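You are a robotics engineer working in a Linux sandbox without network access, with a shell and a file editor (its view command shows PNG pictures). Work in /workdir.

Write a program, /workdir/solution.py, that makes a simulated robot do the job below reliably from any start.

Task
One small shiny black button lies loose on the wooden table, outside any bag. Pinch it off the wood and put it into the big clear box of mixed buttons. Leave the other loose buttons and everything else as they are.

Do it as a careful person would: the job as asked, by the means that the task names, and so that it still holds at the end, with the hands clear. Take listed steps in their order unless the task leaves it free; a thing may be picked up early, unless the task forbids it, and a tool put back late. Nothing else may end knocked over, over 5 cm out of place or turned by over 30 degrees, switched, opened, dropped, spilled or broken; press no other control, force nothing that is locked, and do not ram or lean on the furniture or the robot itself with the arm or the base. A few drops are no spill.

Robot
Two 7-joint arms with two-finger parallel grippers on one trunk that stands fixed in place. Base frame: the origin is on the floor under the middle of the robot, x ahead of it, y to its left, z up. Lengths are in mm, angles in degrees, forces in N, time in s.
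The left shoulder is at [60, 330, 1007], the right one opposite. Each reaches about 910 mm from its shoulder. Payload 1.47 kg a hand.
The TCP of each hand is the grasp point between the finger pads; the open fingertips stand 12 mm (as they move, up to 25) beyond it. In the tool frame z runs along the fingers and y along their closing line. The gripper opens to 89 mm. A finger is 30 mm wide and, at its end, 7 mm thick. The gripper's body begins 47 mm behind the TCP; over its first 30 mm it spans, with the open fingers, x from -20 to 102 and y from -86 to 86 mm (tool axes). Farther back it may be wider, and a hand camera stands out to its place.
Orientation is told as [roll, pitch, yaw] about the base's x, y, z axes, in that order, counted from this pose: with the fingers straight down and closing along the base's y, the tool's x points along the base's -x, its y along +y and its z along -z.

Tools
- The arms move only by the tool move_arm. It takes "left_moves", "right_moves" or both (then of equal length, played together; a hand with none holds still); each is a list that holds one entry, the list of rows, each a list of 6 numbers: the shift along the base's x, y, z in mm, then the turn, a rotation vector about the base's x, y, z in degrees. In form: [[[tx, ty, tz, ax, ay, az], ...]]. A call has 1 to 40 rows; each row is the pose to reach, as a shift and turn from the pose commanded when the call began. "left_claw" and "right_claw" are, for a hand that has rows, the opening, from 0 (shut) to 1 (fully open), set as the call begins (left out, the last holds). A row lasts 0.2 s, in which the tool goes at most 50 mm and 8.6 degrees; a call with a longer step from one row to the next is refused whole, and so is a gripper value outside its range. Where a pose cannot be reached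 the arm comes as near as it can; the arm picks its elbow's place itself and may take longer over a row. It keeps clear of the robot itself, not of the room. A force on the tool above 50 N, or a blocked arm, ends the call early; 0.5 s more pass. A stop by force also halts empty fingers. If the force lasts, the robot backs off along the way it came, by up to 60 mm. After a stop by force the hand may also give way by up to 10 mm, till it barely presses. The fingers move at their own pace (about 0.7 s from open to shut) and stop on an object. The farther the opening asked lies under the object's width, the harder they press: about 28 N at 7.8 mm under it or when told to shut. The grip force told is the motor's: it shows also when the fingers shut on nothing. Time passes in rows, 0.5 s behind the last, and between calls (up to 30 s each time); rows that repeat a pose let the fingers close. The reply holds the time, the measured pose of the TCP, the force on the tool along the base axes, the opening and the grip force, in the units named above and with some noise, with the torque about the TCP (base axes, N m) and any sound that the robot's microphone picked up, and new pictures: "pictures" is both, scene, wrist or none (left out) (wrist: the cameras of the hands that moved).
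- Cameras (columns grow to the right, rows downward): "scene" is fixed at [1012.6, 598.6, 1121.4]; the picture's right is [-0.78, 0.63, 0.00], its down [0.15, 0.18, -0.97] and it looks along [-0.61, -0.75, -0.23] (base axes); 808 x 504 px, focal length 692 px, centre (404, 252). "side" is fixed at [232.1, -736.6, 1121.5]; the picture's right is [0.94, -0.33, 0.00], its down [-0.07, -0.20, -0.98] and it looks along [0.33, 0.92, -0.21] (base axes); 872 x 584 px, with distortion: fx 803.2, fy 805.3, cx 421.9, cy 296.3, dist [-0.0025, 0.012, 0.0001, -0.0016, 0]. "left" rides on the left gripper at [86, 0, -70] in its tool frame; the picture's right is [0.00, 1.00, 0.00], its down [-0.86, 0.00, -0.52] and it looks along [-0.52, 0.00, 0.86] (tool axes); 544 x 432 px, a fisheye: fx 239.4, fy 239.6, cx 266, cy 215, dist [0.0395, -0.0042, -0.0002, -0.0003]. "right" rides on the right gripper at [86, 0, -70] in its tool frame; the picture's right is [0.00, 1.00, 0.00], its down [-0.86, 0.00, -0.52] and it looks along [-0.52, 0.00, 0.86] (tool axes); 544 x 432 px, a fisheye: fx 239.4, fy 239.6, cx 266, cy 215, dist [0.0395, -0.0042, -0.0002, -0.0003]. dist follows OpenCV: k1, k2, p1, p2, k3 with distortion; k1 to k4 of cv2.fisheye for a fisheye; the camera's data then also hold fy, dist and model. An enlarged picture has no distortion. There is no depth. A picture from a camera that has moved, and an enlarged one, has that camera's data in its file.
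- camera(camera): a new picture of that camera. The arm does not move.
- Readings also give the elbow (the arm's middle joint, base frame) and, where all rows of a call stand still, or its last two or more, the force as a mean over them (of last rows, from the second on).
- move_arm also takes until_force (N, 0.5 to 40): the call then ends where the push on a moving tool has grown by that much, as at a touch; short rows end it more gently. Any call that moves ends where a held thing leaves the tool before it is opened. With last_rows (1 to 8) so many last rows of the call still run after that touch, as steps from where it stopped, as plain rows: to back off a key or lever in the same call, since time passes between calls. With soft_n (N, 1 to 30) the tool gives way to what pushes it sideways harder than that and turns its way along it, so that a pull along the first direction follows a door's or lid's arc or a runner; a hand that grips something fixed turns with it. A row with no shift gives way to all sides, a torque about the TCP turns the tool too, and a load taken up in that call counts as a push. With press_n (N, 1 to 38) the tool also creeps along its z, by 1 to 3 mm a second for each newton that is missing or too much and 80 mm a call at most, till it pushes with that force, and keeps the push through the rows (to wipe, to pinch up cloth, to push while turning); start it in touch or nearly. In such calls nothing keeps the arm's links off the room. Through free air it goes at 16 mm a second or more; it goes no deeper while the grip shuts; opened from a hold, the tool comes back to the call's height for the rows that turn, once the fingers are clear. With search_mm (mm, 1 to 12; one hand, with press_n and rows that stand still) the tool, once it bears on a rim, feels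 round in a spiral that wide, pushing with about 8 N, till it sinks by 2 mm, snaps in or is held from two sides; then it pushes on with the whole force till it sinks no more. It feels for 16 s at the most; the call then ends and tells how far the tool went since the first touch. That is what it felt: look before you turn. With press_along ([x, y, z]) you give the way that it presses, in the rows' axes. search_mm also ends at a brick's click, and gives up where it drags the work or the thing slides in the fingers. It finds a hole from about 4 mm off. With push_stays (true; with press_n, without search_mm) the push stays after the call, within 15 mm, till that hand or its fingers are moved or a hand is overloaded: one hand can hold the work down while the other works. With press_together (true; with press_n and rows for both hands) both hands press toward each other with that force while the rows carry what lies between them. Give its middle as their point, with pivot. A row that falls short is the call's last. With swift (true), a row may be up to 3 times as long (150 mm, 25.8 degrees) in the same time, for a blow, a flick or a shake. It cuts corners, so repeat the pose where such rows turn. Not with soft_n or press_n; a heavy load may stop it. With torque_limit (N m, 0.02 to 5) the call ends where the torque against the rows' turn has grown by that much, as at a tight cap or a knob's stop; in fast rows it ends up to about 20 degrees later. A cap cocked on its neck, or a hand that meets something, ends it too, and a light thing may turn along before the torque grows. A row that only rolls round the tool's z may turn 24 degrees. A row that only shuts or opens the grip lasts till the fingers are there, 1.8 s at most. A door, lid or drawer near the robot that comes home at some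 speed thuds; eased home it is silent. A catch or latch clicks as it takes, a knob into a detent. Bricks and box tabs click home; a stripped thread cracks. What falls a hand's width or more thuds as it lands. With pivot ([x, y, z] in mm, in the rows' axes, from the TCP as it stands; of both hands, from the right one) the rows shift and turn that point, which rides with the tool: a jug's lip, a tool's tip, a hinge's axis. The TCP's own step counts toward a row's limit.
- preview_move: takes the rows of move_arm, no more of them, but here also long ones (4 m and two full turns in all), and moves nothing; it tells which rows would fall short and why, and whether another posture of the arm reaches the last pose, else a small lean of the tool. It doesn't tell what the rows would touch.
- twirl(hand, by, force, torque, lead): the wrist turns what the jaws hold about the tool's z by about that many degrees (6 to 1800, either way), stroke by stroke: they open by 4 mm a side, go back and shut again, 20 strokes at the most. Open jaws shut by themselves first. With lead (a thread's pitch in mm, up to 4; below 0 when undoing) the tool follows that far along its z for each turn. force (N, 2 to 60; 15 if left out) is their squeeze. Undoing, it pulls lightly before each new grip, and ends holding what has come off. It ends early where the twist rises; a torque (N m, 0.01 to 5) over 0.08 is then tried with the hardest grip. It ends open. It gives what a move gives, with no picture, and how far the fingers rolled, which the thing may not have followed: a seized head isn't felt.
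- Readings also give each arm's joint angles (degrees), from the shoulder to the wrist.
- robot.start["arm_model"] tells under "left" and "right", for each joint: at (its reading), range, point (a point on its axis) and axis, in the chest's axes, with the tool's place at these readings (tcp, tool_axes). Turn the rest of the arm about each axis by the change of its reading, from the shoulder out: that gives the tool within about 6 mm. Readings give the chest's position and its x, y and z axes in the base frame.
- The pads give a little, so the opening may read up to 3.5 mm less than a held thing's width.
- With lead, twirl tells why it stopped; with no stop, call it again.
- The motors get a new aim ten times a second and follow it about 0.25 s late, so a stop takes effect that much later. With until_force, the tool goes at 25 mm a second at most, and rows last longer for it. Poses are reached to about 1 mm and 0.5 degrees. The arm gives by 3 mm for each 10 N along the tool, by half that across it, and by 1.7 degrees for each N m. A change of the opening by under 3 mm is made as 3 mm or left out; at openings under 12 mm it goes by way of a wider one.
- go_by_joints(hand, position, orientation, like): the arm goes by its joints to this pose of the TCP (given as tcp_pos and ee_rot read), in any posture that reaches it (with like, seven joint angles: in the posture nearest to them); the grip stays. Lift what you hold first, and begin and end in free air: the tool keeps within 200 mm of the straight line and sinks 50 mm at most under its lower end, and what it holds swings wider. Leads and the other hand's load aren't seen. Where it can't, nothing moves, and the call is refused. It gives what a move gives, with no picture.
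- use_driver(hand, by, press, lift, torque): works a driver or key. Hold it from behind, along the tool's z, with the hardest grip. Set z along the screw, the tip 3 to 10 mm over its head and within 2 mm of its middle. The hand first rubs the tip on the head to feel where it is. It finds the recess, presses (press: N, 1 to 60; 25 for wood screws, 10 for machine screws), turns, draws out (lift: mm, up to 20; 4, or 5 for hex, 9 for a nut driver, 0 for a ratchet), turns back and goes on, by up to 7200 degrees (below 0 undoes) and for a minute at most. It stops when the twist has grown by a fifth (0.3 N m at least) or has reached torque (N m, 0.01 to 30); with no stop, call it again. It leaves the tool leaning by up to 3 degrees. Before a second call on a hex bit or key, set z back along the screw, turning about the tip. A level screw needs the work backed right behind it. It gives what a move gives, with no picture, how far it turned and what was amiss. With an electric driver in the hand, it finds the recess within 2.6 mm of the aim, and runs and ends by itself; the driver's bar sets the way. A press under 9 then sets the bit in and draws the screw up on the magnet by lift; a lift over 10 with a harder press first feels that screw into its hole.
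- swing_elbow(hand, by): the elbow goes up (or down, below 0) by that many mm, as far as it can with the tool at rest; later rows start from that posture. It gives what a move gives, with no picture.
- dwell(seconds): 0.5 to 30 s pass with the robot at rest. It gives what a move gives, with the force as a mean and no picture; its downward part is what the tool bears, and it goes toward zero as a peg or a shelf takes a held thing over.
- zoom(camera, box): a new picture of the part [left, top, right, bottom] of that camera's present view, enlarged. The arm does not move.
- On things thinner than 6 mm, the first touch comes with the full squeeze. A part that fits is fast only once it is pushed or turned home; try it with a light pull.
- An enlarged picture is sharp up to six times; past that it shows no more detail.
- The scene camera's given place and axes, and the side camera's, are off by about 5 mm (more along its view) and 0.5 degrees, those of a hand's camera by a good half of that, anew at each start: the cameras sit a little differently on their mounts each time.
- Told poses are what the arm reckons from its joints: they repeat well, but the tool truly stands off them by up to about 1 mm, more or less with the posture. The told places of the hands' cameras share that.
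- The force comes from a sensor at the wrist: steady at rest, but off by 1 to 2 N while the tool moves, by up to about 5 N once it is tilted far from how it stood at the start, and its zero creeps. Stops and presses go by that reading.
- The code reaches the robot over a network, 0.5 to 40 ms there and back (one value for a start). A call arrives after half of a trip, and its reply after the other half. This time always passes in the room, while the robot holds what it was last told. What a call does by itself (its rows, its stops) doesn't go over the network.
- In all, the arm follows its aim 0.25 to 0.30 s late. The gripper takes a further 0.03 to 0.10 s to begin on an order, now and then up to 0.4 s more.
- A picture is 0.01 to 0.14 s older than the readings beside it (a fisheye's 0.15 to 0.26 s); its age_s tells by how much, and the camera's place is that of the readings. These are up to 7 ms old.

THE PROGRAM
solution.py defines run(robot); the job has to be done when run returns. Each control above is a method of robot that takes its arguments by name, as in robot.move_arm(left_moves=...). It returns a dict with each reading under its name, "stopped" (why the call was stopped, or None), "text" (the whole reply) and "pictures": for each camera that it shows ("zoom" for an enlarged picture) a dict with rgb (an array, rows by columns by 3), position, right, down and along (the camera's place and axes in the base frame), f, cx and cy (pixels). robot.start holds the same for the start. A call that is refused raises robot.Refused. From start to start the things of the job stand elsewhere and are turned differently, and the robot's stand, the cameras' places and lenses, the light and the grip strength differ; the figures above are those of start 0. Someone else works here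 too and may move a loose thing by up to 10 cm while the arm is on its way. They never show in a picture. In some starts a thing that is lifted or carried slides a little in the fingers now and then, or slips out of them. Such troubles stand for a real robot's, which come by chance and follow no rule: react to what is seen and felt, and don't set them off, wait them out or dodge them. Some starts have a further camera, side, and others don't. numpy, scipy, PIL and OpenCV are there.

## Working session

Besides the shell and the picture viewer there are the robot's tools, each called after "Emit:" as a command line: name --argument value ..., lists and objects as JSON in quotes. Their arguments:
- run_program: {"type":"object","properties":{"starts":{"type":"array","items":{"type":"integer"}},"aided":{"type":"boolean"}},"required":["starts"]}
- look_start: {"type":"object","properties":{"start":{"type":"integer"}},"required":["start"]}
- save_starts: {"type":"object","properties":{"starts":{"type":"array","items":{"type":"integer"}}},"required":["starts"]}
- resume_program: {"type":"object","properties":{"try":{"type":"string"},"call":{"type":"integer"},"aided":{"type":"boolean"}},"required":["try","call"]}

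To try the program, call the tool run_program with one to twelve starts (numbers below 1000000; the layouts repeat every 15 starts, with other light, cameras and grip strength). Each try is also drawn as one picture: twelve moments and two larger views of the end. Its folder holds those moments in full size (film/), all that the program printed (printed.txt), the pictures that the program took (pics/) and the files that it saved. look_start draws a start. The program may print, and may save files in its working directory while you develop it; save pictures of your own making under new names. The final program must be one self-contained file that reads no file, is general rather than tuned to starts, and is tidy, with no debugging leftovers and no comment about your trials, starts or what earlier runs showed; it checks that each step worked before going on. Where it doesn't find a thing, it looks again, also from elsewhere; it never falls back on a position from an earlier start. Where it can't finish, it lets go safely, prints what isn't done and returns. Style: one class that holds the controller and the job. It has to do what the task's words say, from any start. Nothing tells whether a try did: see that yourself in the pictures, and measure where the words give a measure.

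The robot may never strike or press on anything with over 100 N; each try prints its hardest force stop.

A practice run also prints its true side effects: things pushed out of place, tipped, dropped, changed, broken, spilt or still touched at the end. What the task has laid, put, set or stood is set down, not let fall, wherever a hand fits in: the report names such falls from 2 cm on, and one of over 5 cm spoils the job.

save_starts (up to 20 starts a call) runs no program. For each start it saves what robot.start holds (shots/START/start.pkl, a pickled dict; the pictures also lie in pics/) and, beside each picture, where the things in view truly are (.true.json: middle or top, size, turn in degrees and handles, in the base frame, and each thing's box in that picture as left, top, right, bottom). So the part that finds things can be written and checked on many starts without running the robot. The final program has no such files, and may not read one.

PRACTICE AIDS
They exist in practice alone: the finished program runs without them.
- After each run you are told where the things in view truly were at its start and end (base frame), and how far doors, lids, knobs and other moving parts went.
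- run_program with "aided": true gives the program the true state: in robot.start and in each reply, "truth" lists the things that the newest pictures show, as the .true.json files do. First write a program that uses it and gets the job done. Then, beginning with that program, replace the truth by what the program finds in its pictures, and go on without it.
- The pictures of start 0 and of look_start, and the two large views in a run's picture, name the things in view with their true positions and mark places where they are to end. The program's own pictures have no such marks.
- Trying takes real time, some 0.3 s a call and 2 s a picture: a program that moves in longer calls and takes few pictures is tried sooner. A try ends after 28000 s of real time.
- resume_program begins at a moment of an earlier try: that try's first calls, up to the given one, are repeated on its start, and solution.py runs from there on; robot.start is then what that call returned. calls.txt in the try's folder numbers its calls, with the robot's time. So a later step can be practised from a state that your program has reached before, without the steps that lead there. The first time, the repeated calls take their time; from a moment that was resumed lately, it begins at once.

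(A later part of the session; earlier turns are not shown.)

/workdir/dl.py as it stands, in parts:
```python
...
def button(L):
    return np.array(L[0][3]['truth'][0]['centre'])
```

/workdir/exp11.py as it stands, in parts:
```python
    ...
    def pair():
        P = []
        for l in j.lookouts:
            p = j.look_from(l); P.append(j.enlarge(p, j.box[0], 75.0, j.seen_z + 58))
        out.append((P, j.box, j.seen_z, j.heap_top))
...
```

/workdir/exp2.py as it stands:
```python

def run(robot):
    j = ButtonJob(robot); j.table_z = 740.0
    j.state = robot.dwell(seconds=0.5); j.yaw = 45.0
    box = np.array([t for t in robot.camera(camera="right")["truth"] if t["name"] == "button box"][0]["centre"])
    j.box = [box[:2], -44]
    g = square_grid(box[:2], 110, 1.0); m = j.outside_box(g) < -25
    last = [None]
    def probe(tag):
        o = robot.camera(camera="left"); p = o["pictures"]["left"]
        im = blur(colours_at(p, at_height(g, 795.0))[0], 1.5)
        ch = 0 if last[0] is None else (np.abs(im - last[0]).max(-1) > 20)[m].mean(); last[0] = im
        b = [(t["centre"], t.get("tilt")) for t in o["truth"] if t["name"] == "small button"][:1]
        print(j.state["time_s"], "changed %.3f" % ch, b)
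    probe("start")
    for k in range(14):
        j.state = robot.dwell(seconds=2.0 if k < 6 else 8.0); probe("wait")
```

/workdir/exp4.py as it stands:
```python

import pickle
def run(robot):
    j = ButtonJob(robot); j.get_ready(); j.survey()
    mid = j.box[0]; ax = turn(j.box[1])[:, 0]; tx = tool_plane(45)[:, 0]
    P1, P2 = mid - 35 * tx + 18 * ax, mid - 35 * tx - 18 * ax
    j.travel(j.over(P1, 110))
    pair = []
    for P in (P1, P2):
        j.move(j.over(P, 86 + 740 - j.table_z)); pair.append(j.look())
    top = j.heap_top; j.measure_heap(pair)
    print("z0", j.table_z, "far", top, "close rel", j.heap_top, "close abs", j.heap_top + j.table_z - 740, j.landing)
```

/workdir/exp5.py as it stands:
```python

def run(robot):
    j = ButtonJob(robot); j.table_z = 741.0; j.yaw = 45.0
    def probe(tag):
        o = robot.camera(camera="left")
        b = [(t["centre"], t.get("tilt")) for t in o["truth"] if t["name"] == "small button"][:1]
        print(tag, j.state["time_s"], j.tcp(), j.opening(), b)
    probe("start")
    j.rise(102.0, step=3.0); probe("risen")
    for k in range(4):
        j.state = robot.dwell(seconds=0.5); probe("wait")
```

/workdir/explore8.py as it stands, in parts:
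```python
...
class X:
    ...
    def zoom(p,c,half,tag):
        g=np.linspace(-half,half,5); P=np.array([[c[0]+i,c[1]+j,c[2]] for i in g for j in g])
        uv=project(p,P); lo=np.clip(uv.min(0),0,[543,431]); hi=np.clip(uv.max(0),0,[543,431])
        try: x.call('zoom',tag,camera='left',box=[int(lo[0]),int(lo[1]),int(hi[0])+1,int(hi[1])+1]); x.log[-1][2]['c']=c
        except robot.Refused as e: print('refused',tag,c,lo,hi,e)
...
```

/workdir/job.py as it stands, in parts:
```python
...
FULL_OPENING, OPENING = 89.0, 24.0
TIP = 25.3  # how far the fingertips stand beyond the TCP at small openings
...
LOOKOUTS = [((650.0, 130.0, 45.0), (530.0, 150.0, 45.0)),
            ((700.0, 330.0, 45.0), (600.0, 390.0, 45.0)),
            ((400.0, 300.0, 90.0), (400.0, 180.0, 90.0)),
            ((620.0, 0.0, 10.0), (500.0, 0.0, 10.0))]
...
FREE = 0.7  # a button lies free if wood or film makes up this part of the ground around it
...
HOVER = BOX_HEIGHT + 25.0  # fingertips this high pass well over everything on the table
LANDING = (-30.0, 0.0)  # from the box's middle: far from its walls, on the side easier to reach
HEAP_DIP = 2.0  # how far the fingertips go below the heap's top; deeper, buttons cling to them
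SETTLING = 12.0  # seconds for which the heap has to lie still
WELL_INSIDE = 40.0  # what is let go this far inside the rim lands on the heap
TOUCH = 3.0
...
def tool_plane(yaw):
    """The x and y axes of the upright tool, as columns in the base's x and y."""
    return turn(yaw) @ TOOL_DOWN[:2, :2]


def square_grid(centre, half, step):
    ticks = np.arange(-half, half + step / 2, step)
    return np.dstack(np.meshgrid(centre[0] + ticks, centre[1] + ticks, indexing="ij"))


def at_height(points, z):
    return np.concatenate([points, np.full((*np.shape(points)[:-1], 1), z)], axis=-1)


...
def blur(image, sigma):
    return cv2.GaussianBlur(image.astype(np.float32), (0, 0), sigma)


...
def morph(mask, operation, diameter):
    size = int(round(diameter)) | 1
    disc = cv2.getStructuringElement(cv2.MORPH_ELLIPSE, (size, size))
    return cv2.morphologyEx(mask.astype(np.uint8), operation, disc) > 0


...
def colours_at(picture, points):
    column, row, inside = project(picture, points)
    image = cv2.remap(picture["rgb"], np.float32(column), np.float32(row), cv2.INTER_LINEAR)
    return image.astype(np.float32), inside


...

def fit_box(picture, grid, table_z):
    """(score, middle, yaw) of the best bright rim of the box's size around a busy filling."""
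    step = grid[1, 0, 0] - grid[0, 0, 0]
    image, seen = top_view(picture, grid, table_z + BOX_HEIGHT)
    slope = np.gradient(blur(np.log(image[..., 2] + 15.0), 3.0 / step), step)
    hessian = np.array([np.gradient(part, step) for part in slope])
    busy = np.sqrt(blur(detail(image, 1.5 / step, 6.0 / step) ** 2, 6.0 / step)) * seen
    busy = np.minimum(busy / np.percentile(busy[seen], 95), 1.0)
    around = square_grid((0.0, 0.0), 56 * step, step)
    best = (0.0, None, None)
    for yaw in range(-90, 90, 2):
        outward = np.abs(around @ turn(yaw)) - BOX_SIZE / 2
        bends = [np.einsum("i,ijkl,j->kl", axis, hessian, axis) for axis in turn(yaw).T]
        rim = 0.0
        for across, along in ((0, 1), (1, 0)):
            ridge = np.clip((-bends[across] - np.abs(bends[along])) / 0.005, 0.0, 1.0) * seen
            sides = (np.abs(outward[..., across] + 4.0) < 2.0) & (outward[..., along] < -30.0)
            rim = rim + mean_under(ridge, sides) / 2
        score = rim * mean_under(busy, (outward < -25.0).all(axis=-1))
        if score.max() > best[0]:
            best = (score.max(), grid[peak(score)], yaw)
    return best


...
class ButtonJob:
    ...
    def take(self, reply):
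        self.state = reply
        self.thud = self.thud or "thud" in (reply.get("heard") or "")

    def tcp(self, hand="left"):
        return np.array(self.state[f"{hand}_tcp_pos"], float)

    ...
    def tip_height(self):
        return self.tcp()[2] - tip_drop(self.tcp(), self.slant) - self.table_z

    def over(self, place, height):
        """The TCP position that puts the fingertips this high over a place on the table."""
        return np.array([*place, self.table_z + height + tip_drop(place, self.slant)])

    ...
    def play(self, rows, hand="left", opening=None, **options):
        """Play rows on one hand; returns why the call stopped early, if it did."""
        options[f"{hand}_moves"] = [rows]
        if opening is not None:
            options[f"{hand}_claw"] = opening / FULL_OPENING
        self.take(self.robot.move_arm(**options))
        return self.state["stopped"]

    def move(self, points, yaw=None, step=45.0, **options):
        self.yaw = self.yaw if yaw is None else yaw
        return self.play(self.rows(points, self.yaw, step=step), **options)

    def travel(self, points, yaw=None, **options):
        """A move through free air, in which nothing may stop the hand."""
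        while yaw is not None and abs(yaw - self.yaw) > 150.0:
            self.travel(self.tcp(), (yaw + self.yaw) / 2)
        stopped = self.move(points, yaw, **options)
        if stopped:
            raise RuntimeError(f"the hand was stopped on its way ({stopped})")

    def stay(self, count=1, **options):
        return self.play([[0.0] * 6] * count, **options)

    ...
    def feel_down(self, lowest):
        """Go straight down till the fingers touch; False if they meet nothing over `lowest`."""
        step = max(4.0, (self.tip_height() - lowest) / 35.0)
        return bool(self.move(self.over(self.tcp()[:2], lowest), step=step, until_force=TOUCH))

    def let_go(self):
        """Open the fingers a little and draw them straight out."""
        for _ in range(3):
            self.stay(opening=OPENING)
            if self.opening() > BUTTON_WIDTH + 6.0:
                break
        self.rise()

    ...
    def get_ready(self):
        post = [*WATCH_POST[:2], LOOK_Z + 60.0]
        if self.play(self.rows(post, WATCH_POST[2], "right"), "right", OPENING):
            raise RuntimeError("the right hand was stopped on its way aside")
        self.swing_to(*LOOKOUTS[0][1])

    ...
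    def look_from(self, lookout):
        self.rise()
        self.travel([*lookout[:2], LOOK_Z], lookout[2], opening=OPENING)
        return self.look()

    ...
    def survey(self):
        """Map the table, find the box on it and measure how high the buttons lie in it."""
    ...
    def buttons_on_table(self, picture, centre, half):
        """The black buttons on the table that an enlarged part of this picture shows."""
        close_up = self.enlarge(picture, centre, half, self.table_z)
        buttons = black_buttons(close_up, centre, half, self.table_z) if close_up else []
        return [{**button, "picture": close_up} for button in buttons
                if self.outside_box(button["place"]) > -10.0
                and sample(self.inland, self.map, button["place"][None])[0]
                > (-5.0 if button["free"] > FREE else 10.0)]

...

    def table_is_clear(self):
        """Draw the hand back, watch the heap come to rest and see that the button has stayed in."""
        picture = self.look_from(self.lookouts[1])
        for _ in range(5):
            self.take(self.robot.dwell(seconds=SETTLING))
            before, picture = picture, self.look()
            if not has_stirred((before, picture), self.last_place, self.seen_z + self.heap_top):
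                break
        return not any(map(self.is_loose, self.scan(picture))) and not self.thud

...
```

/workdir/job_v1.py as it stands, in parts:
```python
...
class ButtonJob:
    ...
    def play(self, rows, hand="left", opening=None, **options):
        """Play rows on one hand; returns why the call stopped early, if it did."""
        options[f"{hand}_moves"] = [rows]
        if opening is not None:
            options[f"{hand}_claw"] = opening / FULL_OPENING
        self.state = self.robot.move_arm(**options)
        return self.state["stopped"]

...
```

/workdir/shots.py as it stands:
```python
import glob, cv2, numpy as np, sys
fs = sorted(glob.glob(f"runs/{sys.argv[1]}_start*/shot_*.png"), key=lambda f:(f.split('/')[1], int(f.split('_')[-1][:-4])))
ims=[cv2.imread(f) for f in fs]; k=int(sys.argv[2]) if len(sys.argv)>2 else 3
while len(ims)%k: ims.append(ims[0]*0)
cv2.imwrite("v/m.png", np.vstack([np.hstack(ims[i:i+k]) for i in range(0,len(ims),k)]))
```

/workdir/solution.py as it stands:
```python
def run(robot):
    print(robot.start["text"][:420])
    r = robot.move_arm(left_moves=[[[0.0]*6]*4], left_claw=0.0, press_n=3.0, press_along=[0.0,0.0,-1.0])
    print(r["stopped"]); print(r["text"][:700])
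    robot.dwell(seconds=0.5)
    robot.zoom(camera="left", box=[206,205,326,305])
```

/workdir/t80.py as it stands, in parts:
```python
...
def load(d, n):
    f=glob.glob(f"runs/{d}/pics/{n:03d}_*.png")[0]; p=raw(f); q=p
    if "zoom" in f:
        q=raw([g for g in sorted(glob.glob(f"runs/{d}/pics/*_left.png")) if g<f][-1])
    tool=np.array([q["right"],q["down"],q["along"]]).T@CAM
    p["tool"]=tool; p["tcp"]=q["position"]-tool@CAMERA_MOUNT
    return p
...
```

```bash
cd /workdir; cp job.py solution.py; grep -n "opening=0\.\|claw=0\|GRIP\|PINCH\b" job_v*.py exp*.py | grep -v "job_v1[0-4]" | cut -c1-170 | head -40; grep -n "opening=" job_v9.py job_v11.py job_v13.py | cut -c1-150 | head -50; ls runs | sed 's/_start.*//' | uniq -c | awk '{printf "%s:%s ",$2,$1}'
```

```text
job_v2.py:557:            self.stay(4, opening=0.0, press_n=TOUCH)
job_v3.py:595:            self.stay(4, opening=0.0, press_n=TOUCH)
job_v4.py:556:        self.travel(above, opening=0.0)
job_v4.py:637:            self.stay(4, opening=0.0, press_n=TOUCH)
job_v5.py:558:        self.travel(above, opening=0.0)
job_v5.py:639:            self.stay(4, opening=0.0, press_n=TOUCH)
job_v6.py:561:        self.travel(above, opening=0.0)
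job_v6.py:643:            self.stay(4, opening=0.0, press_n=TOUCH)
job_v7.py:578:        self.travel(above, opening=0.0)
job_v7.py:649:        self.stay(4, opening=0.0, press_n=TOUCH)
job_v8.py:581:        self.travel(above, opening=0.0)
job_v8.py:652:        self.stay(4, opening=0.0, press_n=TOUCH)
job_v9.py:621:        self.stay(4, opening=0.0, press_n=TOUCH)
exp25.py:8:            self.move(self.tcp() + [0.0, 0.0, self.lift]); self.stay(4, opening=0.0)
exp27.py:14:        self.stay(4, opening=0.0, **press)
exp6.py:6:    j.travel(j.over(P, 100), opening=0.0)
exp6.py:10:    j.travel(j.over(j.spot_in_box(), 100), opening=0.0)
exp7.py:7:        j.travel(above, opening=0.0)
exp9.py:10:    j.stay(5, opening=0.0); snap("shut")
exph.py:24:        self.travel(above, opening=0.0)
explore8.py:68:        x.rel([0,0,0],3,left_claw=0.22,tag='open')
job_v9.py:357:    def play(self, rows, hand="left", opening=None, **options):
job_v9.py:391:            self.stay(opening=OPENING)
job_v9.py:421:        self.travel([*lookout[:2], LOOK_Z], lookout[2], opening=OPENING)
job_v9.py:621:        self.stay(4, opening=0.0, press_n=TOUCH)
job_v9.py:625:        self.stay(4, opening=OPENING)
job_v9.py:627:        self.stay(4, opening=BUTTON_WIDTH + 3.0)
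job_v9.py:635:        self.travel(self.over(aside, HOVER), opening=OPENING)
job_v11.py:365:    def play(self, rows, hand="left", opening=None, **options):
job_v11.py:400:            self.stay(opening=OPENING)
job_v11.py:439:        self.travel([*lookout[:2], LOOK_Z], lookout[2], opening=OPENING)
job_v11.py:631:        self.stay(4, opening=0.0, **press)
job_v11.py:635:        self.stay(4, opening=OPENING)
job_v11.py:637:        self.stay(4, opening=BUTTON_WIDTH + 3.0)
job_v11.py:645:        self.travel(self.over(aside, HOVER), opening=OPENING)
job_v11.py:690:            self.stay(4, opening=OPENING)
job_v11.py:703:        self.travel(self.over(stand_off, HOVER), opening=OPENING)
job_v13.py:365:    def play(self, rows, hand="left", opening=None, **options):
job_v13.py:400:            self.stay(opening=OPENING)
job_v13.py:439:        self.travel([*lookout[:2], LOOK_Z], lookout[2], opening=OPENING)
job_v13.py:631:        self.stay(4, opening=0.0, **press)
job_v13.py:635:        self.stay(4, opening=OPENING)
job_v13.py:637:        self.stay(4, opening=BUTTON_WIDTH + 3.0)
job_v13.py:645:        self.travel(self.over(aside, HOVER), opening=OPENING)
job_v13.py:690:            self.stay(4, opening=OPENING)
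job_v13.py:703:        self.travel(self.over(stand_off, HOVER), opening=OPENING)
job_v13.py:763:        self.stay(opening=BUTTON_WIDTH + 5.0)
002:1 003:1 004:6 005:3 006:1 007:4 008:8 009:2 010:4 011:6 012:6 013:8 014:8 015:8 016:1 017:1 018:5 019:1 020:1 021:2 022:6 023:6 024:1 025:2 026:6 027:6 028:12 029:1 030:1 031:1 032:2 033:2 034:12 035:1 036:1 037:2 038:3 039:8 040:12 041:4 042:4 043:6 044:6 045:1 046:1 047:12 048:12 049:12 050:12 051:12 052:12 053:12 054:12 055:1 056:4 057:3 058:4 059:12 060:12 061:12 062:1 063:1 064:12 065:1 066:1 067:1 068:1 069:1 070:1 071:1 072:12 073:12 074:12 075:1 076:1 077:1 078:1 079:1 080:12 081:8 082:6 083:12 084:1 085:8 086:8 087:8 088:12 089:1 090:1 
```

```bash
cd /workdir; grep -n "opening=\|claw=" job_v1.py exp1.py exp2.py exp3.py exp4.py exp5.py exp8.py exp1[0-9].py exp2[0-6].py explore8.py | cut -c1-190 | head -70
```

```text
job_v1.py:295:    def play(self, rows, hand="left", opening=None, **options):
job_v1.py:340:        self.travel([*lookout[:2], LOOK_Z], lookout[2], opening=OPENING)
job_v1.py:511:        self.travel(self.over(place - CAMERA_MOUNT[0] * tool_plane(self.yaw)[:, 0], HOVER), opening=OPENING)
job_v1.py:522:            self.stay(4, opening=self.grip_aim, press_n=TOUCH)
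job_v1.py:531:        self.stay(3, opening=OPENING)
job_v1.py:586:        self.stay(5, opening=self.state["left_gripper_width"] + 8.0)
job_v1.py:593:        self.travel(self.over(spot - 30 * tool_plane(self.yaw)[:, 0], HOVER + 30), opening=OPENING)
exp14.py:21:            place = self.b[:2].copy(); self.travel(self.over(place + 60 * out, 15), opening=OPENING)
exp14.py:33:                self.move(self.over(g + 60 * out, 15)); self.move(self.over(g + corner * out, 2.0), step=12.0, until_force=TOUCH); self.feel_down(-20); self.stay(4, opening=OPENI
exp15.py:22:            place = self.b[:2].copy(); self.travel(self.over(place + 85 * out, HOVER), opening=OPENING); self.travel(self.over(place + 85 * out, 40))
exp15.py:24:                self.move([self.over(g + 40 * out, CLEARANCE), self.over(g + 20 * out, 5)], step=20.); self.move(self.over(g + CORNER * out, 2), step=5.0, until_force=TOUCH); sel
exp16.py:11:    j.stay(opening=OPENING)
exp16.py:13:    j.travel([530, 150, LOOK_Z], 45.0, opening=OPENING)
exp18.py:19:        self.stay(opening=gap); t = self.state["time_s"]
exp23.py:55:        self.move(self.tcp() + [0.0, 0.0, BUTTON_THICKNESS + 1.0], opening=BUTTON_WIDTH + 5.0)
exp25.py:8:            self.move(self.tcp() + [0.0, 0.0, self.lift]); self.stay(4, opening=0.0)
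exp26.py:9:            self.stay(4, opening=self.lift); self.note += f" o{self.opening():.0f}"
explore8.py:47:    x.go([560,170,1040],[0,0,0],left_claw=24/89); settle('A')
explore8.py:57:    o=x.rel([0,0,0],4,left_claw=9/89,press_n=3,tag='close')
explore8.py:68:        x.rel([0,0,0],3,left_claw=0.22,tag='open')
```

```bash
cd /workdir; grep -n "grip_aim" job_v1.py; grep -l "carry False" runs/*/log.txt | wc -l; for f in $(grep -l "carry False" runs/*/log.txt | tail -40); do grep -B3 "carry False" $f | grep "move_arm" | grep -v "^--" | sed "s|^|${f:5:14} |" | sed 's/move_arm//; s/stopped in row/row/; s/(left hand)//' | cut -c1-260; done | head -20
```

```text
259:        self.grip_aim = None
325:        return (self.grip_aim is not None
326:                and self.grip_aim + 1.2 < self.state["left_gripper_width"] < BUTTON_WIDTH + 2.0)
520:            self.grip_aim = max(span - SQUEEZE, 0.0)
522:            self.stay(4, opening=self.grip_aim, press_n=TOUCH)
530:        self.grip_aim = None
585:        self.grip_aim = None
36
010_start4/log 33 w/carry  14 37.8 row 14 : the held thing left the tool; the commanded  [661.1, 12.1, 852.0] 45.3 [0.0, 0.3, 0.1] 0.0 21.4 
013_start26/lo 27 w/carry  14 36.9 row 14 : the held thing left the tool; the commanded  [660.8, -11.1, 852.1] 44.8 [-0.2, -0.3, 0.3] 0.0 22.4 
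013_start27/lo 27 w/carry  9 36.3  [659.2, -27.7, 852.7] 45.0 [0.4, -0.1, 0.4] 0.0 23.1 
014_start4/log 69 w/carry  15 68.7 row 6 : the held thing left the tool; the commanded p [529.0, 123.5, 774.1] 45.1 [0.1, 0.4, -0.2] 0.0 22.1 
015_start4/log 30 w/carry  17 38.3 row 14 : the held thing left the tool; the commanded  [637.9, 17.0, 850.1] 44.9 [0.3, 0.6, 0.5] 0.0 21.3 
023_start35/lo 31 w/carry  19 47.3 row 19 : the held thing left the tool; the commanded  [683.3, 0.5, 848.8] 44.7 [0.2, 0.4, -0.3] 0.0 22.6 
023_start4/log 30 w/carry  19 41.9 row 19 : the held thing left the tool; the commanded  [729.3, -62.9, 855.0] 45.4 [0.3, 0.1, 0.5] 0.0 22.2 
026_start30/lo 54 w/carry  16 81.0 row 16 : the held thing left the tool; the commanded  [657.0, -65.5, 850.2] 45.0 [0.0, -0.2, 0.3] 0.0 18.3 
026_start35/lo 65 w/carry  19 134.2 row 9 : the held thing left the tool; the commanded p [536.9, 180.8, 774.0] 45.1 [-0.2, 0.1, -0.3] 0.0 22.4 
026_start4/log 62 w/carry  18 91.6 row 17 : the held thing left the tool; the commanded  [689.7, -57.3, 851.5] 45.2 [0.3, 0.3, 0.1] 0.0 22.9 
027_start35/lo 79 w/carry  18 112.4 row 12 : the held thing left the tool; the commanded  [581.9, 135.4, 813.6] 44.9 [0.1, 0.1, 0.2] 0.0 23.0 
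027_start35/lo 112 w/carry  9 143.3 row 4 : the held thing left the tool; the commanded p [600.1, 116.6, 849.3] 40.0 [0.4, -0.1, -0.1] 0.0 22.4 
027_start35/lo 210 w/carry  9 201.1 row 5 : the held thing left the tool; the commanded p [606.9, 107.4, 848.1] 54.9 [0.1, 0.4, -0.4] 0.0 22.7 
028_start43/lo 66 w/carry  19 97.0 row 19 : the held thing left the tool; the commanded  [692.1, -90.4, 843.8] 45.3 [0.1, 0.1, -0.3] 0.0 20.9 
028_start44/lo 69 w/carry  17 101.4 row 12 : the held thing left the tool; the commanded  [591.6, 54.0, 831.8] 45.0 [-0.2, 0.2, 0.1] 0.0 22.8 
028_start51/lo 80 w/carry  15 102.3 row 15 : the held thing left the tool; the commanded  [659.6, 4.2, 837.1] 4.9 [0.1, 0.0, 0.3] 0.0 22.7 
034_start53/lo 75 w/carry  19 105.2 row 7 : the held thing left the tool; the commanded p [526.5, 191.5, 774.7] 45.1 [-0.5, 0.6, 0.3] 0.0 21.0 
034_start53/lo 95 w/carry  15 129.6 row 9 : the held thing left the tool; the commanded p [602.0, 107.1, 848.1] 45.2 [-0.4, 0.4, -0.2] 0.0 20.8 
034_start54/lo 70 w/carry  18 103.7 row 15 : the held thing left the tool; the commanded  [625.4, 15.0, 848.8] 45.1 [0.0, -0.4, 0.4] 0.0 22.7 
034_start56/lo 62 w/carry  18 93.6 row 3 : the held thing left the tool; the commanded p [468.2, 175.1, 774.0] 45.2 [0.1, 0.3, -0.1] 0.0 22.1 
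```

```bash
cd /workdir; cat > t82.py <<'E'
from t80 import *
import sys
def difference(pair, centre, half, z):
    points = at_height(square_grid(centre, half, 1.0), z)
    a, b = (blur(colours_at({**pair[1], "rgb": p["rgb"]}, points)[0], 1.5) for p in pair)
    return np.abs(a / a.mean(axis=(0, 1)) - b / b.mean(axis=(0, 1))).max(axis=-1)
res=[]
for d in sorted(glob.glob("runs/0[4-8]*_start*")):
    fs=sorted(glob.glob(d+"/pics/*_left.png"))
    if len(fs)<4: continue
    dd=d[5:]; n=lambda f:int(f.split('/')[-1][:3])
    a=load(dd,n(fs[2])); 
    for f in fs[:2:-1]:
        b=load(dd,n(f))
        if np.linalg.norm(a["position"]-b["position"])<4: break
    else: continue
    D=difference((a,b), b["tcp"][:2], 28.0, b["tcp"][2]-TIP)
    res.append((int((D>0.35).sum()), round(float(D.max()),2), dd, f))
res.sort(reverse=True); print(len(res)); print([r[:3] for r in res[:24]]); print(np.percentile([r[1] for r in res],[50,75,90]))
ims=[]
for r in res[:24]:
    im=cv2.imread(r[3])[205:305,206:326].copy(); cv2.putText(im,str(r[0]),(2,12),0,.45,(0,255,255),1); ims.append(im)
cv2.imwrite("v/m.png", np.vstack([np.hstack(ims[i:i+12]) for i in (0,12)]))
E
python3 t82.py
```

```text
294
[(552, 1.6, '056_start170'), (492, 1.61, '064_start1004'), (318, 1.77, '064_start1008'), (274, 1.63, '051_start210'), (241, 0.93, '064_start1002'), (182, 0.95, '088_start270'), (156, 0.98, '064_start1010'), (114, 0.6, '083_start1088'), (111, 1.1, '054_start223'), (107, 0.73, '061_start239'), (104, 0.67, '083_start1086'), (102, 0.65, '052_start153'), (94, 0.8, '053_start165'), (93, 0.65, '051_start205'), (91, 0.78, '054_start222'), (85, 0.65, '074_start1030'), (83, 0.55, '047_start96'), (81, 0.57, '057_start162'), (78, 0.56, '072_start1022'), (77, 0.68, '073_start255'), (71, 0.68, '048_start121'), (66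, 0.55, '054_start212'), (64, 0.53, '061_start246'), (61, 0.62, '053_start170')]
[0.32 0.43 0.59]
```

View /workdir/v/m.png

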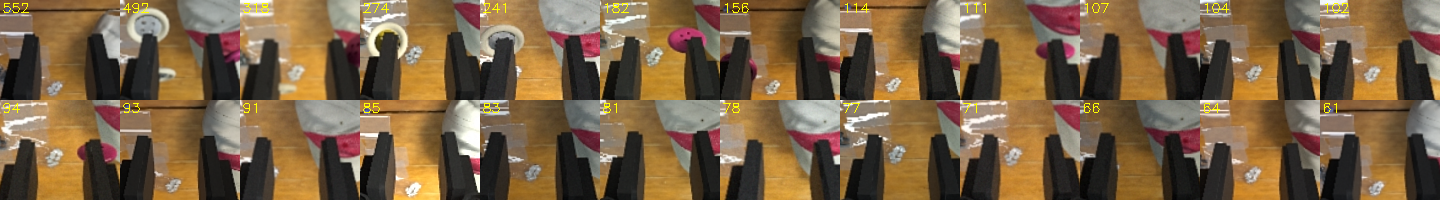

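```bash
cd /workdir; cat > t82.py <<'E'
from t80 import *
import sys
def novelty(pair, centre, half, z, sig=0.8, k=5):
    points = at_height(square_grid(centre, half, 1.0), z)
    a, b = (blur(colours_at({**pair[1], "rgb": p["rgb"]}, points)[0], sig) for p in pair)
    a, b = a / np.median(a, axis=(0, 1)), b / np.median(b, axis=(0, 1))
    near = np.ones((k, k))
    return np.maximum(b - cv2.dilate(a, near), cv2.erode(a, near) - b).max(axis=-1)
def novelty2(pair, centre, half, z, sig=0.8, k=5):
    points = at_height(square_grid(centre, half, 1.0), z)
    a, b = (np.log(blur(colours_at({**pair[1], "rgb": p["rgb"]}, points)[0], sig)+25) for p in pair)
    b = b - np.median(b - a, axis=(0, 1))
    near = np.ones((k, k))
    return np.maximum(b - cv2.dilate(a, near), cv2.erode(a, near) - b).max(axis=-1)
res=[]
for d in sorted(glob.glob("runs/0[4-8]*_start*")):
    fs=sorted(glob.glob(d+"/pics/*_left.png"))
    if len(fs)<4: continue
    dd=d[5:]; n=lambda f:int(f.split('/')[-1][:3])
    a=load(dd,n(fs[2])); 
    for f in fs[:2:-1]:
        b=load(dd,n(f))
        if np.linalg.norm(a["position"]-b["position"])<4: break
    else: continue
    D=novelty2((a,b), b["tcp"][:2], 32.0, b["tcp"][2]-TIP)
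    res.append((int(morph(D>0.2,cv2.MORPH_OPEN,3).sum()), round(float(D.max()),2), dd, f))
res.sort(reverse=True); print(len(res)); print([r[:3] for r in res[:24]]); print(np.percentile([r[1] for r in res],[50,75,90]))
ims=[]
for r in res[:24]:
    im=cv2.imread(r[3])[205:305,206:326].copy(); cv2.putText(im,str(r[0]),(2,12),0,.45,(0,255,255),1); ims.append(im)
cv2.imwrite("v/m.png", np.vstack([np.hstack(ims[i:i+12]) for i in (0,12)]))
E
python3 t82.py
```

```text
294
[(451, 1.06, '064_start1004'), (331, 1.7, '064_start1008'), (318, 1.18, '056_start170'), (157, 0.92, '088_start270'), (141, 0.66, '064_start1002'), (86, 0.84, '051_start210'), (48, 0.87, '054_start223'), (45, 0.67, '053_start165'), (25, 0.6, '064_start1010'), (12, 0.38, '064_start1005'), (11, 0.49, '063_start243'), (10, 0.56, '044_start84'), (8, 0.53, '064_start1006'), (8, 0.43, '048_start121'), (5, 0.38, '052_start157'), (4, 0.38, '056_start165'), (3, 0.54, '083_start1086'), (3, 0.41, '052_start153'), (3, 0.38, '061_start244'), (0, 0.37, '086_start1121'), (0, 0.35, '074_start1024'), (0, 0.35, '054_start222'), (0, 0.31, '074_start1029'), (0, 0.31, '073_start257')]
[0.105  0.1675 0.277 ]
```

View /workdir/v/m.png

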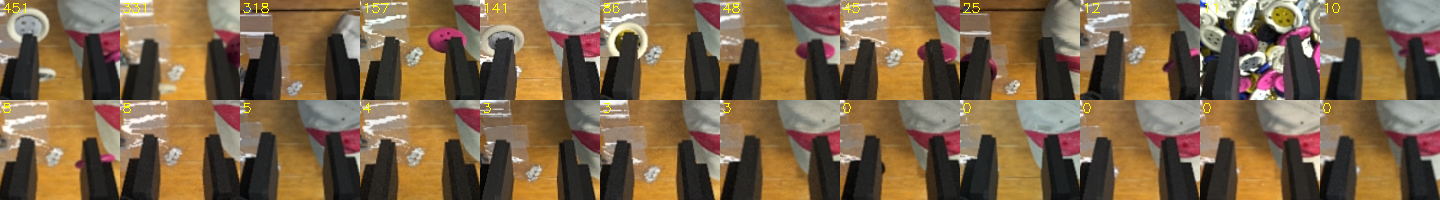

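```bash
cd /workdir; python3 - <<'E'
s=open("job.py").read()
def rep(a,b):
    global s
    assert s.count(a)==1,(s.count(a),a); s=s.replace(a,b)
rep('''def fit_box(picture, grid, table_z):''','''def clings(before, picture):
    """Whether a picture shows a thing at the fingertips that one from the same pose did not."""
    points = picture["tcp"] + at_height(square_grid((0.0, 0.0), 32.0, 1.0), -TIP)
    a, b = (np.log(blur(colours_at({**picture, "rgb": rgb}, points)[0], 0.8) + 25.0)
            for rgb in (before["rgb"], picture["rgb"]))
    b -= np.median(b - a, axis=(0, 1))
    near = np.ones((5, 5))  # the pose repeats only within a few mm
    change = np.maximum(b - cv2.dilate(a, near), cv2.erode(a, near) - b).max(axis=-1)
    return morph(change > 0.2, cv2.MORPH_OPEN, 3.0).sum() > 7


def fit_box(picture, grid, table_z):''')
rep('''(-5.0 if button["free"] > FREE else 10.0)]''','''(-5.0 if button["on_wood"] else 10.0)]''')
rep('''    def table_is_clear(self):
        """Draw the hand back, watch the heap come to rest and see that the button has stayed in."""
        picture = self.look_from(self.lookouts[1])
''','''    def withdraw(self):
        """Draw the hand back from the box without any of its buttons clinging to the fingers."""
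        for _ in range(4):
            self.move(self.over(self.last_place, self.heap_top + SHEDDING))
            for opening in (0.0, OPENING):
                self.stay(opening=opening)
            views = zip(self.first_pictures[::-1], self.lookouts[::-1])
            if not all(clings(before, self.look_from(lookout)) for before, lookout in views):
                return
            self.travel(self.over(self.last_place, HOVER))
        raise RuntimeError("a button from the box clings to the fingers")

    def table_is_clear(self):
        """Watch the heap come to rest and see that the button has stayed in."""
        picture = self.look_from(self.lookouts[1])
''')
rep('''SETTLING = 12.0''','''SHEDDING = 15.0  # how far over the heap the fingers shut and open to shed a clinging button
SETTLING = 12.0''')
open("job.py","w").write(s)
E
cat > exp28.py <<'E'

def run(robot):
    rng = np.random.default_rng(); j = ButtonJob(robot); j.get_ready(); j.survey(); out = []; n = [0]
    def shot(tag):
        p = j.look_from(j.lookouts[1]); c = clings(j.first_pictures[-1], p)
        if c or tag[0] == "s":
            im = p["rgb"][205:305, 206:326, ::-1].copy(); cv2.putText(im, f"{tag} {int(c)}", (2, 12), 0, .45, (0, 255, 255), 1); cv2.imwrite(f"shot_{n[0]}.png", im); n[0] += 1
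        return c
    for k in range(8):
        spot = j.box[0] + LANDING + rng.uniform(-18, 18, 2)
        j.travel(j.over(spot, HOVER), opening=12.0)
        j.feel_down(j.heap_top - rng.uniform(8, 16))
        j.stay(opening=6.0); j.take(robot.dwell(seconds=2.0)); j.let_go()
        c = shot(f"d{k}"); t = 0
        while c and t < 4:
            t += 1
            j.travel(j.over(spot, HOVER)); j.move(j.over(spot, j.heap_top + SHEDDING))
            j.stay(opening=0.0); w = j.opening(); j.stay(opening=OPENING)
            c = shot(f"s{t} w{w:.0f}")
        out.append((t, int(c)))
    print(j.heap_top, out)
    j.move([300.0, 620.0, 1150.0], 150.0)
E
cat job.py exp28.py > solution.py
```

```text
(no output)
```

Emit:
run_program --starts '[1145,1146,1147,1148]' --aided true

```text
start 1145: the program ran to its end; ended at 141 s after 81 calls; force stops 0; side effects: none; picture: runs/091_start1145/film.png
truly, at the start (base frame, mm): small button middle [415.0, 275.0, 741.0], turned 134.0 degrees; button box middle [722.0, 0.0, 779.0], turned -44.0 degrees; baseball cap middle [577.0, 387.0, 768.0]; zip bag middle [581.0, 195.0, 740.0]; large button middle [608.0, 114.0, 742.0], turned 52.0 degrees; large button middle [625.0, 142.0, 742.0], turned 12.0 degrees; large button middle [652.0, 158.0, 742.0], turned -28.0 degrees
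truly, at the end (base frame, mm): small button middle [415.0, 275.0, 741.0], turned 134.0 degrees; button box middle [722.0, 0.0, 779.0], turned -44.0 degrees
71.0 [(0, 0), (0, 0), (0, 0), (0, 0), (0, 0), (0, 0), (0, 0), (0, 0)]

start 1146: the program ran to its end; ended at 152 s after 89 calls; force stops 0; side effects: none; picture: runs/091_start1146/film.png
truly, at the start (base frame, mm): small button middle [641.0, 251.0, 741.0], turned 159.0 degrees; button box middle [687.0, -35.0, 779.0], turned -44.0 degrees; baseball cap middle [542.0, 352.0, 768.0]; zip bag middle [546.0, 160.0, 740.0]; large button middle [590.0, 107.0, 742.0], turned 12.0 degrees; large button middle [573.0, 79.0, 742.0], turned 52.0 degrees; large button middle [616.0, 122.0, 742.0], turned -28.0 degrees; small button middle [656.0, 144.0, 741.0], turned 79.0 degrees; zip bag middle [685.0, 169.0, 741.0]; zip bag middle [716.0, 244.0, 741.0]; zip bag middle [716.0, 227.0, 740.0]
truly, at the end (base frame, mm): small button middle [641.0, 251.0, 741.0], turned 159.0 degrees; button box middle [687.0, -35.0, 779.0], turned -44.0 degrees
68.0 [(1, 0), (0, 0), (0, 0), (0, 0), (0, 0), (0, 0), (0, 0), (0, 0)]

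start 1147: the program ran to its end; ended at 319 s after 217 calls; force stops 0; side effects: none; picture: runs/091_start1147/film.png
truly, at the start (base frame, mm): small button middle [407.0, 206.0, 741.0], turned -171.0 degrees; button box middle [722.0, -71.0, 779.0], turned -44.0 degrees; baseball cap middle [578.0, 316.0, 768.0]; zip bag middle [581.0, 124.0, 740.0]; large button middle [608.0, 43.0, 742.0], turned 52.0 degrees; large button middle [625.0, 71.0, 742.0], turned 12.0 degrees; large button middle [652.0, 87.0, 742.0], turned -28.0 degrees; small button middle [692.0, 108.0, 741.0], turned 79.0 degrees
truly, at the end (base frame, mm): small button middle [407.0, 206.0, 741.0], turned -171.0 degrees; button box middle [722.0, -71.0, 779.0], turned -44.0 degrees
68.0 [(1, 0), (0, 0), (4, 1), (4, 1), (4, 1), (4, 1), (0, 0), (0, 0)]

start 1148: the program ran to its end; ended at 140 s after 81 calls; force stops 0; side effects: none; picture: runs/091_start1148/film.png
truly, at the start (base frame, mm): small button middle [450.0, 275.0, 741.0], turned -94.0 degrees; button box middle [722.0, 0.0, 779.0], turned -44.0 degrees; baseball cap middle [577.0, 387.0, 768.0]; zip bag middle [581.0, 195.0, 740.0]; large button middle [608.0, 114.0, 742.0], turned 52.0 degrees
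truly, at the end (base frame, mm): small button middle [450.0, 275.0, 741.0], turned -94.0 degrees; button box middle [722.0, 0.0, 779.0], turned -44.0 degrees
70.0 [(0, 0), (0, 0), (0, 0), (0, 0), (0, 0), (0, 0), (0, 0), (0, 0)]
```

```bash
cd /workdir; cp job_v14.py solution.py; python3 shots.py 091 12; python3 -c "
import cv2; im=cv2.imread('v/m.png'); print(im.shape)"
```

```text
(200, 1440, 3)
```

View /workdir/v/m.png

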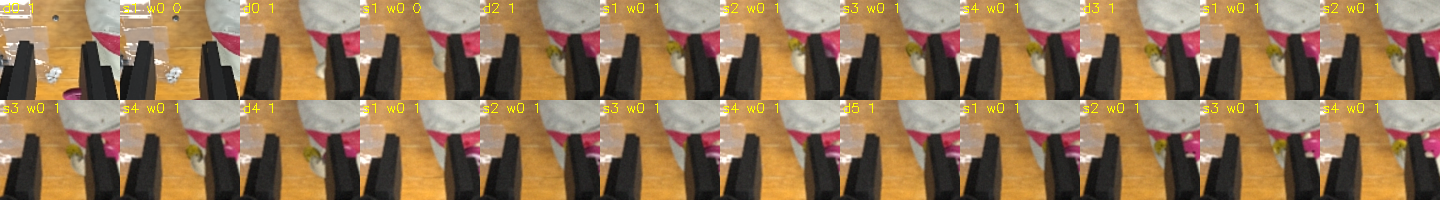

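```bash
cd /workdir; sed -n 9,60p runs/091_start1147/calls.txt | awk '{printf "%s:%s%s ",$1,$2,substr($4,1,1)}'; cat > exp29.py <<'E'

def run(robot):
    j = ButtonJob(robot); j.yaw = 45.0; j.table_z = 740.0; n = [0]; spot = np.array([692.0, -71.0])
    def shot(tag):
        j.look_from(LOOKOUTS[0][1])
        p = robot.zoom(camera="left", box=[206,205,326,305])["pictures"]["zoom"]
        im = cv2.resize(p["rgb"][...,::-1], (300,250)); cv2.putText(im, tag, (4,20),0,.7,(0,255,255),2)
        cv2.imwrite(f"shot_{n[0]}.png", im); n[0]+=1
        j.travel(j.over(spot, HOVER)); j.move(j.over(spot, 68 + SHEDDING))
    shot("start")
    j.play([[0,0,40,0,0,0],[0,0,0,0,0,0]]*3, swift=True); shot("bob")
    j.play([[25,25,0,0,0,0],[-25,-25,0,0,0,0]]*3+[[0]*6], swift=True); shot("shake x")
    j.play([[-25,25,0,0,0,0],[25,-25,0,0,0,0]]*3+[[0]*6], swift=True); shot("shake y")
    j.move(j.over(spot, 68 + 25))
    j.stay(opening=89.0); j.stay(opening=0.0); j.stay(opening=OPENING); shot("wide")
    j.feel_down(68 - 4); j.stay(opening=0.0); j.stay(opening=OPENING); shot("dip shut")
E
cat job.py exp29.py > solution.py
```

```text
9:18.5m 10:22.5m 11:23.4m 12:26.0d 13:26.9m 14:28.1m 15:30.9m 16:31.9d 17:31.9c 18:33.9m 19:35.5m 20:37.2m 21:38.4m 22:40.0m 23:42.8m 24:43.8d 25:43.8c 26:46.6m 27:49.7m 28:51.5m 29:54.0d 30:55.0m 31:56.3m 32:58.3m 33:59.3d 34:59.3c 35:61.3m 36:64.5m 37:65.4m 38:67.9d 39:68.9m 40:70.2m 41:73.0m 42:74.0d 43:74.0c 44:76.1m 45:77.7m 46:78.7m 47:79.6m 48:80.4m 49:83.2m 50:84.2d 51:84.2c 52:87.0m 53:88.6m 54:89.6m 55:90.5m 56:91.5m 57:93.5m 58:94.5d 59:94.5c 60:96.6m 
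```

Emit:
resume_program --try "091_start1147" --call 51

```text
start 1147: the program ran to its end; ended at 146 s after 51 calls; force stops 0; side effects: something was spilt; picture: runs/092_start1147/film.png
truly, at the start (base frame, mm): small button middle [407.0, 206.0, 741.0], turned -171.0 degrees; button box middle [722.0, -71.0, 779.0], turned -44.0 degrees; baseball cap middle [578.0, 316.0, 768.0]; zip bag middle [581.0, 124.0, 740.0]; large button middle [608.0, 43.0, 742.0], turned 52.0 degrees; large button middle [625.0, 71.0, 742.0], turned 12.0 degrees; large button middle [652.0, 87.0, 742.0], turned -28.0 degrees; small button middle [692.0, 108.0, 741.0], turned 79.0 degrees
truly, at the end (base frame, mm): small button middle [407.0, 206.0, 741.0], turned -171.0 degrees; button box middle [722.0, -71.0, 779.0], turned -44.0 degrees; large button middle [778.0, 39.0, 742.0], turned 110.0 degrees; large button middle [608.0, 43.0, 742.0], turned 52.0 degrees; large button middle [625.0, 71.0, 742.0], turned 12.0 degrees; large button middle [652.0, 87.0, 742.0], turned -28.0 degrees; small button middle [692.0, 108.0, 741.0], turned 79.0 degrees; bag of large cream buttons middle [822.0, 83.0, 753.0], turned -45.0 degrees; bag of small yellow buttons middle [878.0, 38.0, 752.0], turned -45.0 degrees; bag of small yellow buttons middle [892.0, -21.0, 749.0], turned -45.0 degrees; zip bag middle [720.0, 133.0, 741.0]; zip bag middle [776.0, 124.0, 743.0]; zip bag middle [581.0, 124.0, 740.0]; bag of blue buttons middle [877.0, 68.0, 748.0], turned -45.0 degrees; new zip bag middle [921.0, -125.0, 745.0]; new zip bag middle [923.0, -123.0, 747.0]
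```

```bash
cd /workdir; cp job_v14.py solution.py; python3 shots.py 092 3
```

```text
(no output)
```

View /workdir/v/m.png

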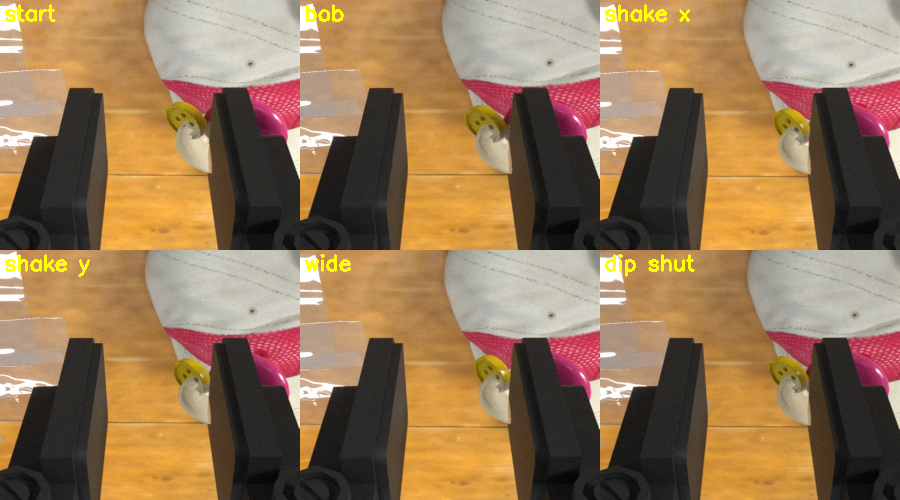

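```bash
cd /workdir; cat > solution.py <<'E'
def run(robot):
    robot.move_arm(left_moves=[[[-23*k,47*k*0.9,11*k,0,0,8*k] for k in range(1,11)]])
E
```

```text
(no output)
```

Emit:
resume_program --try "091_start1147" --call 51

```text
start 1147: the program ran to its end; ended at 88 s after 1 calls; force stops 0; side effects: something was spilt; picture: runs/093_start1147/film.png
truly, at the start (base frame, mm): small button middle [407.0, 206.0, 741.0], turned -171.0 degrees; button box middle [722.0, -71.0, 779.0], turned -44.0 degrees; baseball cap middle [578.0, 316.0, 768.0]; zip bag middle [581.0, 124.0, 740.0]; large button middle [608.0, 43.0, 742.0], turned 52.0 degrees; large button middle [625.0, 71.0, 742.0], turned 12.0 degrees; large button middle [652.0, 87.0, 742.0], turned -28.0 degrees; small button middle [692.0, 108.0, 741.0], turned 79.0 degrees
truly, at the end (base frame, mm): small button middle [407.0, 206.0, 741.0], turned -171.0 degrees; button box middle [722.0, -71.0, 779.0], turned -44.0 degrees
```

```bash
cd /workdir; cat > exp29.py <<'E'

def run(robot):
    j = ButtonJob(robot); j.yaw = 45.0; j.table_z = 740.0; n = [0]; spot = np.array([692.0, -71.0])
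    def shot(tag):
        j.look_from(LOOKOUTS[0][1])
        p = robot.zoom(camera="left", box=[206,205,326,305])["pictures"]["zoom"]
        im = cv2.resize(p["rgb"][...,::-1], (240,200)); cv2.putText(im, tag, (4,20),0,.6,(0,255,255),2)
        cv2.imwrite(f"shot_{n[0]}.png", im); n[0]+=1
    ax = tool_plane(45.0); log = []
    for depth, d in ((2, ax[:,1]), (2, ax[:,0]), (7, ax[:,1]), (7, ax[:,0])):
        j.travel(j.over(spot - 15*d, HOVER)); j.feel_down(68 - depth); log.append((round(j.tip_height()), j.state["left_contact_force"]))
        j.move([j.tcp() + [*(30*d), 0]], step=6.0, until_force=TOUCH); log.append(j.state["left_contact_force"])
        shot(f"drag {depth}")
    print(log)
    j.move([300.0, 620.0, 1150.0], 150.0)
E
cat job.py exp29.py > solution.py
```

```text
(no output)
```

Emit:
resume_program --try "091_start1147" --call 51

```text
start 1147: the program ran to its end; ended at 140 s after 33 calls; force stops 0; side effects: something was spilt; picture: runs/094_start1147/film.png
truly, at the start (base frame, mm): small button middle [407.0, 206.0, 741.0], turned -171.0 degrees; button box middle [722.0, -71.0, 779.0], turned -44.0 degrees; baseball cap middle [578.0, 316.0, 768.0]; zip bag middle [581.0, 124.0, 740.0]; large button middle [608.0, 43.0, 742.0], turned 52.0 degrees; large button middle [625.0, 71.0, 742.0], turned 12.0 degrees; large button middle [652.0, 87.0, 742.0], turned -28.0 degrees; small button middle [692.0, 108.0, 741.0], turned 79.0 degrees
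truly, at the end (base frame, mm): small button middle [407.0, 206.0, 741.0], turned -171.0 degrees; button box middle [722.0, -71.0, 779.0], turned -44.0 degrees
[(66, [0.2, -0.2, -0.4]), [0.0, -0.2, -0.2], (65, [0.0, -0.3, -0.3]), [0.1, -0.1, -0.3], (61, [0.1, -0.4, -0.3]), [0.0, -0.4, -0.1], (60, [0.0, -0.2, -0.3]), [0.1, -0.2, -0.1]]
```

```bash
cd /workdir; cp job_v14.py solution.py; python3 shots.py 094 4
```

```text
(no output)
```

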